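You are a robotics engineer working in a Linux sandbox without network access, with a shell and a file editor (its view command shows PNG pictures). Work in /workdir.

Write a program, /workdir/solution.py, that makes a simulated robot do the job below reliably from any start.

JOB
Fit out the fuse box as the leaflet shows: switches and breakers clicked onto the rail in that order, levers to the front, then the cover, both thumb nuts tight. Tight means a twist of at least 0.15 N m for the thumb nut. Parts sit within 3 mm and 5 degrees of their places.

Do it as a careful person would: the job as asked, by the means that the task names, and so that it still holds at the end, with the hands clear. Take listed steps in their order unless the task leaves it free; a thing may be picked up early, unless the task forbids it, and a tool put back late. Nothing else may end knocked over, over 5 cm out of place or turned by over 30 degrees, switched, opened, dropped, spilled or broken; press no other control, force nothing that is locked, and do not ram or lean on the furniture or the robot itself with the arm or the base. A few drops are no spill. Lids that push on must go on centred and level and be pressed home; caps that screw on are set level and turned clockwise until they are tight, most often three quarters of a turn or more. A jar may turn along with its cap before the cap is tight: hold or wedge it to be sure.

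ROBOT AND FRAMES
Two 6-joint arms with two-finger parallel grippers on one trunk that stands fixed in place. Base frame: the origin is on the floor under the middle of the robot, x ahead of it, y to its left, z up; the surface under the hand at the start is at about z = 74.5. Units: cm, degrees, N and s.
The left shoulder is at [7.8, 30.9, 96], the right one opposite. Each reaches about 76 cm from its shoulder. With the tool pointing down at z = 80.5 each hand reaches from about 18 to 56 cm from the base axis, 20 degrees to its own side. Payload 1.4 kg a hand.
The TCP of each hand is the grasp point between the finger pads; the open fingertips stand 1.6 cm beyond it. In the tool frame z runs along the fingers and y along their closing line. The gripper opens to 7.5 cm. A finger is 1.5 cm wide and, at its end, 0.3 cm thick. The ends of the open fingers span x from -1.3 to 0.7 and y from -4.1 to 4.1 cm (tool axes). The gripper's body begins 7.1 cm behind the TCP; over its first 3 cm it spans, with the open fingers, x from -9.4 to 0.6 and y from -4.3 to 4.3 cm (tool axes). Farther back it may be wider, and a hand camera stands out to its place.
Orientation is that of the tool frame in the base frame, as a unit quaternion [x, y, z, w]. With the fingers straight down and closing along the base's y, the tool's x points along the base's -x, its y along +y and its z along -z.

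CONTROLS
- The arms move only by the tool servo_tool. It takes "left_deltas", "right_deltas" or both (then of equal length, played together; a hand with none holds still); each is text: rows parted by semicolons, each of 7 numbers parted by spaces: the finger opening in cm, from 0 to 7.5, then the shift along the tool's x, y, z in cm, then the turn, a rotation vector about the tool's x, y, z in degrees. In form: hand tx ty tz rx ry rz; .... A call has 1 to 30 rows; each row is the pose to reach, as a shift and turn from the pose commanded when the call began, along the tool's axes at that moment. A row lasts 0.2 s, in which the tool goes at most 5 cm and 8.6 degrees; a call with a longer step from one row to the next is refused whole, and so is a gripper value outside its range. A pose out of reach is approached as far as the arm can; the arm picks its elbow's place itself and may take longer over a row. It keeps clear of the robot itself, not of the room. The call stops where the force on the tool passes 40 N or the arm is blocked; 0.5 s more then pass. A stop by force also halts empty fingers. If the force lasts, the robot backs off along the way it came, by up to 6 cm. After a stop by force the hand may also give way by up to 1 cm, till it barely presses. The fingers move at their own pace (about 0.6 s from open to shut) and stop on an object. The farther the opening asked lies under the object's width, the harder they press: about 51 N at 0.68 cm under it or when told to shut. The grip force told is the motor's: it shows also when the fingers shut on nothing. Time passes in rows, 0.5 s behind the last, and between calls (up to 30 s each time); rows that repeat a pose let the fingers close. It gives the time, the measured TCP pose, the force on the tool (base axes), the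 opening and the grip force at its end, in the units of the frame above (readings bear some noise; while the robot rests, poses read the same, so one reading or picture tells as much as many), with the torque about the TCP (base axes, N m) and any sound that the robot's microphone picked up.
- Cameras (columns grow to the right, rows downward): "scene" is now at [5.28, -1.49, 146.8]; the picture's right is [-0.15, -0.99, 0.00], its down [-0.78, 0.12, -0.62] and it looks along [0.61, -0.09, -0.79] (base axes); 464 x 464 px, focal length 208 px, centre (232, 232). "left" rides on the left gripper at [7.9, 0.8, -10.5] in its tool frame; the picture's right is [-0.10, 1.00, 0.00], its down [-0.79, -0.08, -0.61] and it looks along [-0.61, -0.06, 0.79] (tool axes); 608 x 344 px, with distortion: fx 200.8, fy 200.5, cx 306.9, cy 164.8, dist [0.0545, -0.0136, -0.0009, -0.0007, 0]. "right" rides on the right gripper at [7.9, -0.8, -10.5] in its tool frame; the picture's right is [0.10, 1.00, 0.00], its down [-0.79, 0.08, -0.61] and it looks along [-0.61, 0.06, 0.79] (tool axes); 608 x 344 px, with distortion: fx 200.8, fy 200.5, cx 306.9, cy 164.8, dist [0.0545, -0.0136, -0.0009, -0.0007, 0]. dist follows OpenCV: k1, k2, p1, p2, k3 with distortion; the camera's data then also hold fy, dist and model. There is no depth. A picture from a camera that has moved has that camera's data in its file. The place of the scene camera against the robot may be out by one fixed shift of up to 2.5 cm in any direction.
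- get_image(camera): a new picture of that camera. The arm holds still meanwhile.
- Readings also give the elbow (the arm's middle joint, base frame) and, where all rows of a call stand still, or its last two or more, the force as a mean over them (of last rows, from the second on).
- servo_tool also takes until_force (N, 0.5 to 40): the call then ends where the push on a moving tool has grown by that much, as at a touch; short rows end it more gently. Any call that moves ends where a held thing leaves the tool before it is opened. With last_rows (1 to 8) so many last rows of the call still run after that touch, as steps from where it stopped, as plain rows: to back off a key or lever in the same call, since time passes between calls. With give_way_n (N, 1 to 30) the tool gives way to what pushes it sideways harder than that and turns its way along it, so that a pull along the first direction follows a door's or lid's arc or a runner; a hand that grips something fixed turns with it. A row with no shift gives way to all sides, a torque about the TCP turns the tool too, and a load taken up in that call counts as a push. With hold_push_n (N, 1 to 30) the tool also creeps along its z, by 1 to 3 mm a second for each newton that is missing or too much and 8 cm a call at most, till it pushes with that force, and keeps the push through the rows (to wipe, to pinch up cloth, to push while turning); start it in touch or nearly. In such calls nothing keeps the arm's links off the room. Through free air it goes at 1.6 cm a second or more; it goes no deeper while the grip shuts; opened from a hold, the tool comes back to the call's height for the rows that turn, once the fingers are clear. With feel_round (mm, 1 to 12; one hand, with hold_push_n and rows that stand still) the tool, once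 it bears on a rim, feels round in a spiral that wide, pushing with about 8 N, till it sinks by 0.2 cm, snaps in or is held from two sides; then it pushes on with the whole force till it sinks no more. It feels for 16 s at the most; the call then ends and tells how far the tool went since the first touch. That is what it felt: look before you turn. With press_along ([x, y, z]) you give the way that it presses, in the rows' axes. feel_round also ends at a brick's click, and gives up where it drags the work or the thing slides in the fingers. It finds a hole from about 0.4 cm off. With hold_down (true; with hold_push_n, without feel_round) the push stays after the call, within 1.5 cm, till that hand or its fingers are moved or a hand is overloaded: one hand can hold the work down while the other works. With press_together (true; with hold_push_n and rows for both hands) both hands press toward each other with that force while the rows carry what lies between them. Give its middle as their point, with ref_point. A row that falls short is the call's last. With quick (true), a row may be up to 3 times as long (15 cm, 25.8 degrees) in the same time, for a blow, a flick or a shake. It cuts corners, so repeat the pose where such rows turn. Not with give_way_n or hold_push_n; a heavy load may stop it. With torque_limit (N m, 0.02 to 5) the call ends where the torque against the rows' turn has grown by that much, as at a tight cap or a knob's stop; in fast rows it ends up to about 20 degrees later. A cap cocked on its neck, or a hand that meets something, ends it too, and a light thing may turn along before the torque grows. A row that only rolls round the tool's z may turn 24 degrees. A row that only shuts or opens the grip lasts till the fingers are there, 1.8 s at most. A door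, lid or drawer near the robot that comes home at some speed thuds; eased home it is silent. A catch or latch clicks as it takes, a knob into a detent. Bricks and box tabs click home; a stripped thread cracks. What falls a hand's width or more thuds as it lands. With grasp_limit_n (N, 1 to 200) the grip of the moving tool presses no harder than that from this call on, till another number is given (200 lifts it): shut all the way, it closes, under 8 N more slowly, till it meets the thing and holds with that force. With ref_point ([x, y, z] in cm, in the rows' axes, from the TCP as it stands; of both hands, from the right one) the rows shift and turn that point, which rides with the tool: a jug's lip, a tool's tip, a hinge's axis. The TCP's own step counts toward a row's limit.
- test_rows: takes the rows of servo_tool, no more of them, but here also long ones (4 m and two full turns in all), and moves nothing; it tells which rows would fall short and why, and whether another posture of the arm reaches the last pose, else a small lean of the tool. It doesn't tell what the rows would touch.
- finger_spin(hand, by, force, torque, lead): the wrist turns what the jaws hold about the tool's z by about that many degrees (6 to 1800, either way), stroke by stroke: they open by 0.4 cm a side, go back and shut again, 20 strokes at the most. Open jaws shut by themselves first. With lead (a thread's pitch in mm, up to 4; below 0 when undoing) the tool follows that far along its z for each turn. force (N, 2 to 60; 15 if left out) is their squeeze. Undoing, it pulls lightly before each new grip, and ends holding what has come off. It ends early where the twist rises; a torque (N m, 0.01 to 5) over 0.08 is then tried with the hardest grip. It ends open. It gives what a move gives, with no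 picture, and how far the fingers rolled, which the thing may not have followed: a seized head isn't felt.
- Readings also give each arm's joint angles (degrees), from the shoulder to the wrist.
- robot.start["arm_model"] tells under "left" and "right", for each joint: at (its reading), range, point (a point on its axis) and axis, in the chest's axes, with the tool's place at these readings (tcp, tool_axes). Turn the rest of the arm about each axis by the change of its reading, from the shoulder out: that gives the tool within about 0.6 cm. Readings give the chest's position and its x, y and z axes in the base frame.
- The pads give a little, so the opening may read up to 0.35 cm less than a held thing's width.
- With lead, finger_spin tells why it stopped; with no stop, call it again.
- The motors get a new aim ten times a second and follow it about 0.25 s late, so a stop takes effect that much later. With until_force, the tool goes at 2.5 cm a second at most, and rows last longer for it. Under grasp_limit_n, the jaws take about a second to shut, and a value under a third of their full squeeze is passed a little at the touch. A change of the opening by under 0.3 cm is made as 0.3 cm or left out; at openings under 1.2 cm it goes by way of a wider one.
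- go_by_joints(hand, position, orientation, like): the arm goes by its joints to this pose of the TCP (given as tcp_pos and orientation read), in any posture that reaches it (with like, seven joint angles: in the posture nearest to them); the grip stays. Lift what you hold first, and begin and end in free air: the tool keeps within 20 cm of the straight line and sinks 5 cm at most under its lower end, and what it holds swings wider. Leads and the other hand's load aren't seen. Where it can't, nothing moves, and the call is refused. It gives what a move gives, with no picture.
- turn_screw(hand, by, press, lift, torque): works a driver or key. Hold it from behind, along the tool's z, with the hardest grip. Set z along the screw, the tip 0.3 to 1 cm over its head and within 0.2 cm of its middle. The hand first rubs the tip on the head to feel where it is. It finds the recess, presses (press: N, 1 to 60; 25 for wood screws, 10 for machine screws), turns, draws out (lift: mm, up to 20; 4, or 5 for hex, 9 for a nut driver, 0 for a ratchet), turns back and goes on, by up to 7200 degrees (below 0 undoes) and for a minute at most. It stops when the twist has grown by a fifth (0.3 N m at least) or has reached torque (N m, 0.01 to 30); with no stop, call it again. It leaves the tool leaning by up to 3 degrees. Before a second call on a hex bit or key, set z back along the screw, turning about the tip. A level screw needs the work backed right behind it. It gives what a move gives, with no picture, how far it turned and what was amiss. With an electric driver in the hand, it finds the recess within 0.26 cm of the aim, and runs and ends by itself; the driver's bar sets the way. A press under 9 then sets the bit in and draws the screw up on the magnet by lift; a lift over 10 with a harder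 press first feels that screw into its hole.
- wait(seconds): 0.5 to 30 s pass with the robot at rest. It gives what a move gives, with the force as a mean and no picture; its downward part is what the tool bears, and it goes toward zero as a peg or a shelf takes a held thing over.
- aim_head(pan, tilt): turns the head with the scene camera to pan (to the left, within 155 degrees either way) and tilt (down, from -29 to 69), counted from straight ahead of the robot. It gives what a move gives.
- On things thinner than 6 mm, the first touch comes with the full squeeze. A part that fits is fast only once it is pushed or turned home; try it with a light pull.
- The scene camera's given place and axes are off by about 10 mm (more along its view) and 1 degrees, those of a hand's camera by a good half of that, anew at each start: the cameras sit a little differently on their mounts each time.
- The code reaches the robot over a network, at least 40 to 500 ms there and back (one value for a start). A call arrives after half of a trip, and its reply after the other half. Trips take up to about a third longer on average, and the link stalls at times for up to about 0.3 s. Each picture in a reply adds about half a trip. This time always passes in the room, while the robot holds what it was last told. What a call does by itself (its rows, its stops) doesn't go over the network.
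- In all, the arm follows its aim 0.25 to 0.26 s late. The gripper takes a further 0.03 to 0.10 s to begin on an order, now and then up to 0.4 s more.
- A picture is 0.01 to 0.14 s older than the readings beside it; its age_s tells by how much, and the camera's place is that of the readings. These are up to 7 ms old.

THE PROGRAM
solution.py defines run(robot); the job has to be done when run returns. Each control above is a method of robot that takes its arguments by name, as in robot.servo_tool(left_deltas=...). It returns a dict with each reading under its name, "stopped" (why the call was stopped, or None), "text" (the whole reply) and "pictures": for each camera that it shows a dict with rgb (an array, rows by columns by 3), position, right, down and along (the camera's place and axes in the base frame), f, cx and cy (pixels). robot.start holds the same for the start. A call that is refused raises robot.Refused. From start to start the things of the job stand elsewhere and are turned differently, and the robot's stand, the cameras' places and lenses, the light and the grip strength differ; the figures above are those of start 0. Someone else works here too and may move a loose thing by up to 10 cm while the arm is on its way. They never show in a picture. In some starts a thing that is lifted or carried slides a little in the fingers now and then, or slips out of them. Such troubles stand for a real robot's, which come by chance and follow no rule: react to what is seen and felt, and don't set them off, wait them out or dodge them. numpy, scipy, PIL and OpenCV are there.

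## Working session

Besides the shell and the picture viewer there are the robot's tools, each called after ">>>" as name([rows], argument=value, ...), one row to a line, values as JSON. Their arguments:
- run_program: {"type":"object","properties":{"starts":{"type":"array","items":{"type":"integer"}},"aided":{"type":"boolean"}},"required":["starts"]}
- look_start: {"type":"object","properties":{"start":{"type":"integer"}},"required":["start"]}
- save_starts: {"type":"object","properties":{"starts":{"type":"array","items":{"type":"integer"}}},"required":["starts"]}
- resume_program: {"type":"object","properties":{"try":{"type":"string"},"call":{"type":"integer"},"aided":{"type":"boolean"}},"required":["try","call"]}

Start 0 reads:
clock: 0.0
left_tcp_pos: [28.29, 42.82, 96.88]
left_orientation: [0.0, 1.0, 0.006, -0.002]
left_force: [-0.5, -0.4, 0.1]
left_wrist_torque: [-0.01, 0.0, 0.03]
left_grip_width: 7.5
left_grasp_force: 0.1
left_joint angles: [-25.2, 5.2, 0.0, 101.8, 72.9, 90.7, -25.2]
left_elbow: [10.0, 31.91, 122.31]
right_tcp_pos: [33.0, -21.83, 99.98]
right_orientation: [0.001, 1.0, 0.006, 0.008]
right_force: [-0.9, -0.3, 0.1]
right_wrist_torque: [-0.01, 0.0, 0.05]
right_grip_width: 7.5
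right_grasp_force: 0.1
right_joint angles: [14.4, 10.6, 0.0, 88.3, 80.0, 89.6, 14.5]
right_elbow: [12.59, -28.3, 122.02]
chest position: [0.01, -0.02, 95.99]
chest axes: [[1.0, 0.0, 0.0], [0.0, 1.0, 0.0], [0.0, 0.0, 1.0]]
head pan, tilt: [-8.5, 51.9]
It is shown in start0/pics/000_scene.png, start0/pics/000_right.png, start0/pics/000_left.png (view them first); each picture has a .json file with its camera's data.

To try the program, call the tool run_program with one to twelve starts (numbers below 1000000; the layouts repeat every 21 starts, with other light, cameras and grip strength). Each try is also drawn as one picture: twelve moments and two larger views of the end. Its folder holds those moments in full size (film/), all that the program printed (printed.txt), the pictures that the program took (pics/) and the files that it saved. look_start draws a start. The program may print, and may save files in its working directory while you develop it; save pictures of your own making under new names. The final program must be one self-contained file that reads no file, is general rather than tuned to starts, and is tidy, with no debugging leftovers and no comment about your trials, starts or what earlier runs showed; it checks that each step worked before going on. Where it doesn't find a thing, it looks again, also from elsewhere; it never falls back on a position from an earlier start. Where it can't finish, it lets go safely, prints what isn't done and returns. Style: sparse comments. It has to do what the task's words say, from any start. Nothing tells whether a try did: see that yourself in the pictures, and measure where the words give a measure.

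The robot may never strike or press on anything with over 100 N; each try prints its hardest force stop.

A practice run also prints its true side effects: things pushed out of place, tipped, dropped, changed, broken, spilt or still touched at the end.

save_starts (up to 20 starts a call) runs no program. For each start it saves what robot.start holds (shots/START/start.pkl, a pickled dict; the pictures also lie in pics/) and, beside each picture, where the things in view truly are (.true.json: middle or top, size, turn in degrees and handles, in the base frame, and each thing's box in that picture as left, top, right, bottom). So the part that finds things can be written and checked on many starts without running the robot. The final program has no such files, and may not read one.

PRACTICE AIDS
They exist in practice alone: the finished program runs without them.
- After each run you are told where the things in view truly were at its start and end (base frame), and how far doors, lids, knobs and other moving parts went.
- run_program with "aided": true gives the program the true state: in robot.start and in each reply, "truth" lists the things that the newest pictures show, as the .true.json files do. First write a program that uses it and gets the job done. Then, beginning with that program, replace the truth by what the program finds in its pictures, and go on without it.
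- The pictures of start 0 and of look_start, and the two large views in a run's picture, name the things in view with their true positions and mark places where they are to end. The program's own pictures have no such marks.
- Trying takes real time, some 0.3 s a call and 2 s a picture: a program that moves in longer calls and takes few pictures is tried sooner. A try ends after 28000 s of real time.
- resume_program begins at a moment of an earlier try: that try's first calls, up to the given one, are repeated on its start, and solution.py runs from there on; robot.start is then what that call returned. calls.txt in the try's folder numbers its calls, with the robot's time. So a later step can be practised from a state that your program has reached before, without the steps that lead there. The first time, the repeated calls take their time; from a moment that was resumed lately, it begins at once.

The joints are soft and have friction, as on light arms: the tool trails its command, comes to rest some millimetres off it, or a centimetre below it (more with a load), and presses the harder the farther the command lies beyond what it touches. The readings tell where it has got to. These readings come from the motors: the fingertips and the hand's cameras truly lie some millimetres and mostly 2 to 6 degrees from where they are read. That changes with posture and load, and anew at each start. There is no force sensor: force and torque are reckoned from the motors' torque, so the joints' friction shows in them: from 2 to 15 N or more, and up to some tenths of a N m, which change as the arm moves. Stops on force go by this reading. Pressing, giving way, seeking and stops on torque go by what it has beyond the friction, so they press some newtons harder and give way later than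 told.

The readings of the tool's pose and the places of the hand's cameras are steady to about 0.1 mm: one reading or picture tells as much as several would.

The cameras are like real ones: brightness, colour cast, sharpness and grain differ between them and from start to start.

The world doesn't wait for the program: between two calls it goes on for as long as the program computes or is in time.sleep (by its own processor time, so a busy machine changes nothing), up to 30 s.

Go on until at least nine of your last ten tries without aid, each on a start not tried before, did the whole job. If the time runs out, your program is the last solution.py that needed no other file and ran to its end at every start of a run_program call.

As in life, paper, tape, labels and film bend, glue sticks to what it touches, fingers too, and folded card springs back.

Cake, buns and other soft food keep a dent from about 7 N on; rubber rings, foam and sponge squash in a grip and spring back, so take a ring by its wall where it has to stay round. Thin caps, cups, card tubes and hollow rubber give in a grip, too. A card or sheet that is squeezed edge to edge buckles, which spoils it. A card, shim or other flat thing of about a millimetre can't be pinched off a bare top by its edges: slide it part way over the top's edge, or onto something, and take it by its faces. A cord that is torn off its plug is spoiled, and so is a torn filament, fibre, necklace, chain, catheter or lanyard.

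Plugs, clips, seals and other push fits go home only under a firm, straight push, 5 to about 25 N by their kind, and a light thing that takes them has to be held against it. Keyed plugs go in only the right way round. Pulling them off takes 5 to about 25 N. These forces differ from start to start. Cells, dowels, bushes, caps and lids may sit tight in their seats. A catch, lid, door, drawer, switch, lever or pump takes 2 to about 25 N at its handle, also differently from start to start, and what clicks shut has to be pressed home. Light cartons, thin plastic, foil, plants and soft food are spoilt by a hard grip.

```bash
cd /workdir; ls -laR . | head -50; cat start0/pics/*.json; nproc; free -g; python3 -c "import cv2, scipy, numpy; print(cv2.__version__, scipy.__version__, numpy.__version__)"; pip list 2>/dev/null
```

```text
.:
total 16
drwxr-xr-x  4 agent agent 4096 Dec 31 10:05 .
drwxr-xr-x 22 root  root  4096 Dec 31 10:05 ..
drwxr-xr-x  2 agent agent 4096 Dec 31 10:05 pics
drwxr-xr-x  3 agent agent 4096 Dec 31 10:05 start0

./pics:
total 8
drwxr-xr-x 2 agent agent 4096 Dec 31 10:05 .
drwxr-xr-x 4 agent agent 4096 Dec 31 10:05 ..

./start0:
total 12
drwxr-xr-x 3 agent agent 4096 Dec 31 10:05 .
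drwxr-xr-x 4 agent agent 4096 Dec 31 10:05 ..
drwxr-xr-x 2 agent agent 4096 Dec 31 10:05 pics

./start0/pics:
total 872
drwxr-xr-x 2 agent agent   4096 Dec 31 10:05 .
drwxr-xr-x 3 agent agent   4096 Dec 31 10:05 ..
-rw-r--r-- 1 agent agent    276 Jan  1  1970 000_left.json
-rw-r--r-- 1 agent agent 248036 Jan  1  1970 000_left.png
-rw-r--r-- 1 agent agent    275 Jan  1  1970 000_right.json
-rw-r--r-- 1 agent agent 263079 Jan  1  1970 000_right.png
-rw-r--r-- 1 agent agent    195 Jan  1  1970 000_scene.json
-rw-r--r-- 1 agent agent 353199 Jan  1  1970 000_scene.png
{"position": [20.38, 43.44, 107.26], "right": [0.0974, 0.9952, 0.012], "down": [0.7882, -0.0845, 0.6096], "along": [0.6077, -0.0499, -0.7926], "f": 200.8, "cx": 306.9, "cy": 164.8, "fy": 200.5, "dist": [0.0545, -0.0136, -0.0009, -0.0007, 0], "model": "radial", "age_s": 0.109}{"position": [24.85, -22.65, 110.4], "right": [-0.0968, 0.9953, 0.009], "down": [0.7762, 0.0698, 0.6266], "along": [0.6231, 0.0675, -0.7792], "f": 200.8, "cx": 306.9, "cy": 164.8, "fy": 200.5, "dist": [0.0545, -0.0136, -0.0009, -0.0007, 0], "model": "radial", "age_s": 0.132}{"position": [5.28, -1.49, 146.8], "right": [-0.1486, -0.9889, 0.0], "down": [-0.7784, 0.1169, -0.6167], "along": [0.6099, -0.0916, -0.7872], "f": 208.1, "cx": 232.0, "cy": 232.0, "age_s": 0.121}2
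               total        used        free      shared  buff/cache   available
Mem:               3           0           3           0           0           3
Swap:              0           0           0
4.12.0 1.16.1 2.3.5
```

View /workdir/start0/pics/000_scene.png

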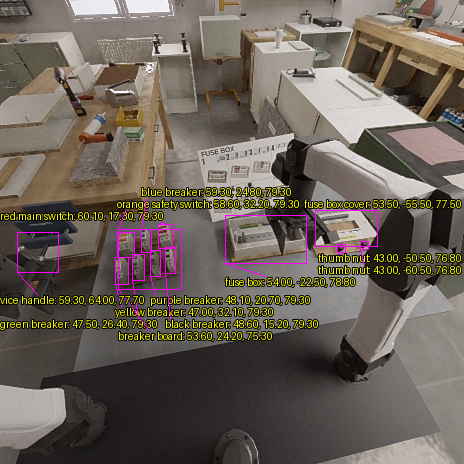

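View /workdir/start0/pics/000_right.png

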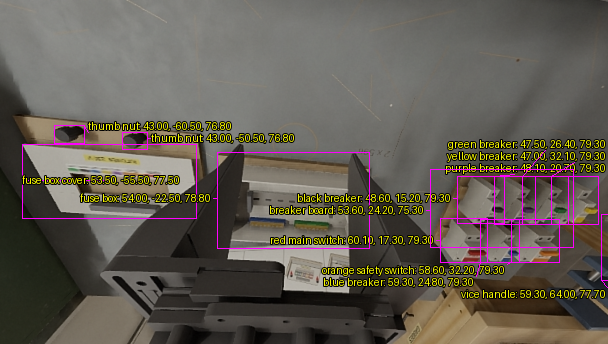

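View /workdir/start0/pics/000_left.png

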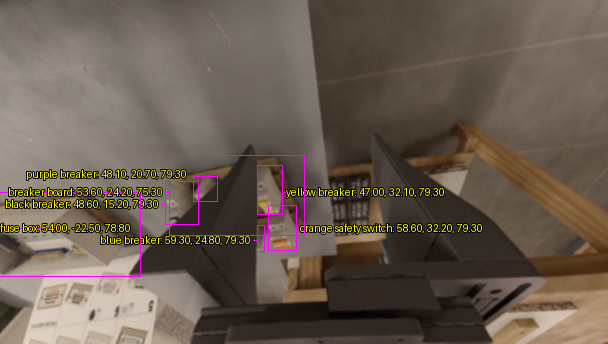

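>>> save_starts(starts=[0,1,2,3,4,5,6,7,8,9,10,11,12,13,14,15,16,17,18,19])

```text
shots/0: start.pkl, pics/000_scene.true.json, pics/000_right.true.json, pics/000_left.true.json
shots/1: start.pkl, pics/000_scene.true.json, pics/000_right.true.json, pics/000_left.true.json
shots/2: start.pkl, pics/000_scene.true.json, pics/000_right.true.json, pics/000_left.true.json
shots/3: start.pkl, pics/000_scene.true.json, pics/000_right.true.json, pics/000_left.true.json
shots/4: start.pkl, pics/000_scene.true.json, pics/000_right.true.json, pics/000_left.true.json
shots/5: start.pkl, pics/000_scene.true.json, pics/000_right.true.json, pics/000_left.true.json
shots/6: start.pkl, pics/000_scene.true.json, pics/000_right.true.json, pics/000_left.true.json
shots/7: start.pkl, pics/000_scene.true.json, pics/000_right.true.json, pics/000_left.true.json
shots/8: start.pkl, pics/000_scene.true.json, pics/000_right.true.json, pics/000_left.true.json
shots/9: start.pkl, pics/000_scene.true.json, pics/000_right.true.json, pics/000_left.true.json
shots/10: start.pkl, pics/000_scene.true.json, pics/000_right.true.json, pics/000_left.true.json
shots/11: start.pkl, pics/000_scene.true.json, pics/000_right.true.json, pics/000_left.true.json
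shots/12: start.pkl, pics/000_scene.true.json, pics/000_right.true.json, pics/000_left.true.json
shots/13: start.pkl, pics/000_scene.true.json, pics/000_right.true.json, pics/000_left.true.json
shots/14: start.pkl, pics/000_scene.true.json, pics/000_right.true.json, pics/000_left.true.json
shots/15: start.pkl, pics/000_scene.true.json, pics/000_right.true.json, pics/000_left.true.json
shots/16: start.pkl, pics/000_scene.true.json, pics/000_right.true.json, pics/000_left.true.json
shots/17: start.pkl, pics/000_scene.true.json, pics/000_right.true.json, pics/000_left.true.json
shots/18: start.pkl, pics/000_scene.true.json, pics/000_right.true.json, pics/000_left.true.json
shots/19: start.pkl, pics/000_scene.true.json, pics/000_right.true.json, pics/000_left.true.json
```

>>> look_start(start=0)

```text
clock: 0.0
left_tcp_pos: [28.29, 42.82, 96.88]
left_orientation: [0.0, 1.0, 0.006, -0.002]
left_force: [-0.5, -0.4, 0.1]
left_wrist_torque: [-0.01, 0.0, 0.03]
left_grip_width: 7.5
left_grasp_force: 0.1
left_joint angles: [-25.2, 5.2, 0.0, 101.8, 72.9, 90.7, -25.2]
left_elbow: [10.0, 31.91, 122.31]
right_tcp_pos: [33.0, -21.83, 99.98]
right_orientation: [0.001, 1.0, 0.006, 0.008]
right_force: [-0.9, -0.3, 0.1]
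right_wrist_torque: [-0.01, 0.0, 0.05]
right_grip_width: 7.5
right_grasp_force: 0.1
right_joint angles: [14.4, 10.6, 0.0, 88.3, 80.0, 89.6, 14.5]
right_elbow: [12.59, -28.3, 122.02]
chest position: [0.01, -0.02, 95.99]
chest axes: [[1.0, 0.0, 0.0], [0.0, 1.0, 0.0], [0.0, 0.0, 1.0]]
head pan, tilt: [-8.5, 51.9]
pictures: runs/002_start0/pics/000_scene.png, runs/002_start0/pics/000_right.png, runs/002_start0/pics/000_left.png
```

```bash
cd /workdir; ls -R shots/0 runs; cat shots/0/pics/000_scene.true.json; echo; python3 -c "
import pickle
d=pickle.load(open('shots/0/start.pkl','rb'))
for k,v in d.items():
    if k!='pictures': print(k,':',v)
for k,v in d['pictures'].items():
    print(k,{a:(b if a!='rgb' else b.shape) for a,b in v.items()})
"
```

```text
runs:
002_start0

runs/002_start0:
pics

runs/002_start0/pics:
000_left.json
000_left.png
000_right.json
000_right.png
000_scene.json
000_scene.png

shots/0:
pics
start.pkl

shots/0/pics:
000_left.json
000_left.png
000_left.true.json
000_right.json
000_right.png
000_right.true.json
000_scene.json
000_scene.png
000_scene.true.json
{"time_s": 0.0, "things": [{"name": "fuse box cover", "centre": [53.5, -55.5, 77.5], "size": [27.0, 15.0, 1.9], "yaw": -90.0, "tilt": 0, "foot_top_z": [76.6, 78.5], "box": [315, 210, 377, 246]}, {"name": "red main switch", "centre": [60.1, 17.3, 79.3], "size": [3.6, 8.2, 7.3], "yaw": -84.0, "tilt": 0, "foot_top_z": [75.6, 82.9], "box": [158, 224, 172, 248]}, {"name": "orange safety switch", "centre": [58.6, 32.2, 79.3], "size": [3.6, 8.2, 7.3], "yaw": -84.0, "tilt": 0, "foot_top_z": [75.6, 82.9], "box": [117, 232, 134, 257]}, {"name": "purple breaker", "centre": [48.1, 20.7, 79.3], "size": [1.8, 8.2, 7.3], "yaw": -84.0, "tilt": 0, "foot_top_z": [75.6, 82.9], "box": [150, 250, 160, 276]}, {"name":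 "yellow breaker", "centre": [47.0, 32.1, 79.3], "size": [1.8, 8.2, 7.3], "yaw": -84.0, "tilt": 0, "foot_top_z": [75.6, 82.9], "box": [115, 257, 128, 284]}, {"name": "blue breaker", "centre": [59.3, 24.8, 79.3], "size": [1.8, 8.2, 7.3], "yaw": -84.0, "tilt": 0, "foot_top_z": [75.6, 82.9], "box": [141, 229, 151, 252]}, {"name": "black breaker", "centre": [48.6, 15.2, 79.3], "size": [1.8, 8.2, 7.3], "yaw": -84.0, "tilt": 0, "foot_top_z": [75.6, 82.9], "box": [165, 247, 175, 273]}, {"name": "green breaker", "centre": [47.5, 26.4, 79.3], "size": [1.8, 8.2, 7.3], "yaw": -84.0, "tilt": 0, "foot_top_z": [75.6, 82.9], "box": [132, 254, 144, 280]}, {"name": "thumb nut", "centre": [43.0, -50.5, 76.8], "size": [2.4, 2.4, 2.9], "yaw": -90.0, "tilt": 0, "foot_top_z": [75.4, 78.3], "box": [337, 244, 345, 252]}, {"name": "thumb nut", "centre": [43.0, -60.5, 76.8], "size": [2.4, 2.4, 2.9], "yaw": -90.0, "tilt": 0, "foot_top_z": [75.4, 78.3], "box": [360, 241, 368, 249]}, {"name": "fuse box", "centre": [54.0, -22.5, 78.8], "size": [30.0, 18.0, 8.5], "yaw": -90.0, "tilt": 0, "foot_top_z": [74.5, 83.0], "box": [225, 215, 306, 263]}, {"name": "breaker board", "centre": [53.6, 24.2, 75.3], "size": [22.0, 22.0, 1.6], "yaw": -84.0, "tilt": 0, "foot_top_z": [74.5, 76.1], "box": [118, 229, 181, 289]}, {"name": "vice handle", "centre": [59.3, 64.0, 77.7], "handles": [[56.7, 64.0, 82.5]], "moves": "turns", "axis": [1.0, 0.0, 0.0], "pivot": [60.0, 64.0, 77.7], "now": 0.0, "shut_open": [0.0, 4900.0], "box": [17, 232, 58, 272]}]}
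stopped : None
text : clock: 0.0
left_tcp_pos: [28.29, 42.82, 96.88]
left_orientation: [0.0, 1.0, 0.006, -0.002]
left_force: [-0.5, -0.4, 0.1]
left_wrist_torque: [-0.01, 0.0, 0.03]
left_grip_width: 7.5
left_grasp_force: 0.1
left_joint angles: [-25.2, 5.2, 0.0, 101.8, 72.9, 90.7, -25.2]
left_elbow: [10.0, 31.91, 122.31]
right_tcp_pos: [33.0, -21.83, 99.98]
right_orientation: [0.001, 1.0, 0.006, 0.008]
right_force: [-0.9, -0.3, 0.1]
right_wrist_torque: [-0.01, 0.0, 0.05]
right_grip_width: 7.5
right_grasp_force: 0.1
right_joint angles: [14.4, 10.6, 0.0, 88.3, 80.0, 89.6, 14.5]
right_elbow: [12.59, -28.3, 122.02]
chest position: [0.01, -0.02, 95.99]
chest axes: [[1.0, 0.0, 0.0], [0.0, 1.0, 0.0], [0.0, 0.0, 1.0]]
head pan, tilt: [-8.5, 51.9]
clock : 0.0
left_tcp_pos : [28.29, 42.82, 96.88]
left_orientation : [0.0, 1.0, 0.006, -0.002]
left_force : [-0.5, -0.4, 0.1]
left_wrist_torque : [-0.01, 0.0, 0.03]
left_grip_width : 7.5
left_grasp_force : 0.1
left_joint angles : [-25.2, 5.2, 0.0, 101.8, 72.9, 90.7, -25.2]
left_elbow : [10.0, 31.91, 122.31]
right_tcp_pos : [33.0, -21.83, 99.98]
right_orientation : [0.001, 1.0, 0.006, 0.008]
right_force : [-0.9, -0.3, 0.1]
right_wrist_torque : [-0.01, 0.0, 0.05]
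right_grip_width : 7.5
right_grasp_force : 0.1
right_joint angles : [14.4, 10.6, 0.0, 88.3, 80.0, 89.6, 14.5]
right_elbow : [12.59, -28.3, 122.02]
chest position : [0.01, -0.02, 95.99]
chest axes : [[1.0, 0.0, 0.0], [0.0, 1.0, 0.0], [0.0, 0.0, 1.0]]
head pan, tilt : [-8.5, 51.9]
arm_model : {'left': {'at': [-25.24, 5.15, 0.0, 101.77, 72.89, 90.74, -25.24], 'range': [[-148.0, 173.0], [-88.0, 118.0], [0.0, 0.0], [2.0, 175.0], [-88.0, 88.0], [2.0, 178.0], [-118.0, 118.0]], 'point': [[6.0, 30.0, -4.09], [7.81, 30.85, 0.0], [7.81, 30.85, 0.0], [9.96, 31.86, 26.29], [32.74, 42.6, 24.9], [36.33, 44.3, 17.51], [32.75, 42.66, 13.97]], 'axis': [[0.0, 0.0, -1.0], [-0.4263, 0.9046, 0.0], [0.0, 0.0, 0.0], [-0.4263, 0.9046, 0.0], [-0.4263, 0.9046, 0.0], [0.9046, 0.4263, 0.0031], [0.0026, -0.013, 0.9999]], 'slides': [False, False, False, False, False, False, False], 'tcp': [28.31, 42.83, 0.88], 'tool_axes': [[-1.0, 0.0, 0.0026], [0.0, 0.9999, 0.013], [-0.0026, 0.013, -0.9999]]}, 'right': {'at': [14.39, 10.58, 0.0, 88.29, 80.05, 89.6, 14.47], 'range': [[-148.0, 173.0], [-88.0, 118.0], [0.0, 0.0], [2.0, 175.0], [-88.0, 88.0], [2.0, 178.0], [-118.0, 118.0]], 'point': [[6.0, -30.0, -4.09], [7.94, -29.5, 0.0], [7.94, -29.5, 0.0], [12.63, -28.3, 25.95], [36.98, -22.05, 28.1], [40.94, -21.03, 20.78], [37.17, -21.98, 17.17]], 'axis': [[0.0, 0.0, 1.0], [-0.2486, 0.9686, 0.0], [0.0, 0.0, 0.0], [-0.2486, 0.9686, 0.0], [-0.2486, 0.9686, 0.0], [-0.9684, -0.2485, -0.0189], [0.0166, 0.0114, -0.9998]], 'slides': [False, False, False, False, False, False, False], 'tcp': [32.99, -21.82, 4.0], 'tool_axes': [[-0.9999, 0.0014, -0.0166], [0.0012, 0.9999, 0.0115], [0.0166, 0.0114, -0.9998]]}}
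scene {'position': array([  5.28,  -1.49, 146.8 ]), 'right': array([-0.1486, -0.9889,  0.    ]), 'down': array([-0.7784,  0.1169, -0.6167]), 'along': array([ 0.6099, -0.0916, -0.7872]), 'f': 208.1, 'cx': 232.0, 'cy': 232.0, 'age_s': 0.121, 'rgb': (464, 464, 3)}
right {'position': array([ 24.85, -22.65, 110.4 ]), 'right': array([-0.0968,  0.9953,  0.009 ]), 'down': array([0.7762, 0.0698, 0.6266]), 'along': array([ 0.6231,  0.0675, -0.7792]), 'f': 200.8, 'cx': 306.9, 'cy': 164.8, 'fy': 200.5, 'dist': array([ 0.0545, -0.0136, -0.0009, -0.0007,  0.    ]), 'model': 'radial', 'age_s': 0.132, 'rgb': (344, 608, 3)}
left {'position': array([ 20.38,  43.44, 107.26]), 'right': array([0.0974, 0.9952, 0.012 ]), 'down': array([ 0.7882, -0.0845,  0.6096]), 'along': array([ 0.6077, -0.0499, -0.7926]), 'f': 200.8, 'cx': 306.9, 'cy': 164.8, 'fy': 200.5, 'dist': array([ 0.0545, -0.0136, -0.0009, -0.0007,  0.    ]), 'model': 'radial', 'age_s': 0.109, 'rgb': (344, 608, 3)}
```

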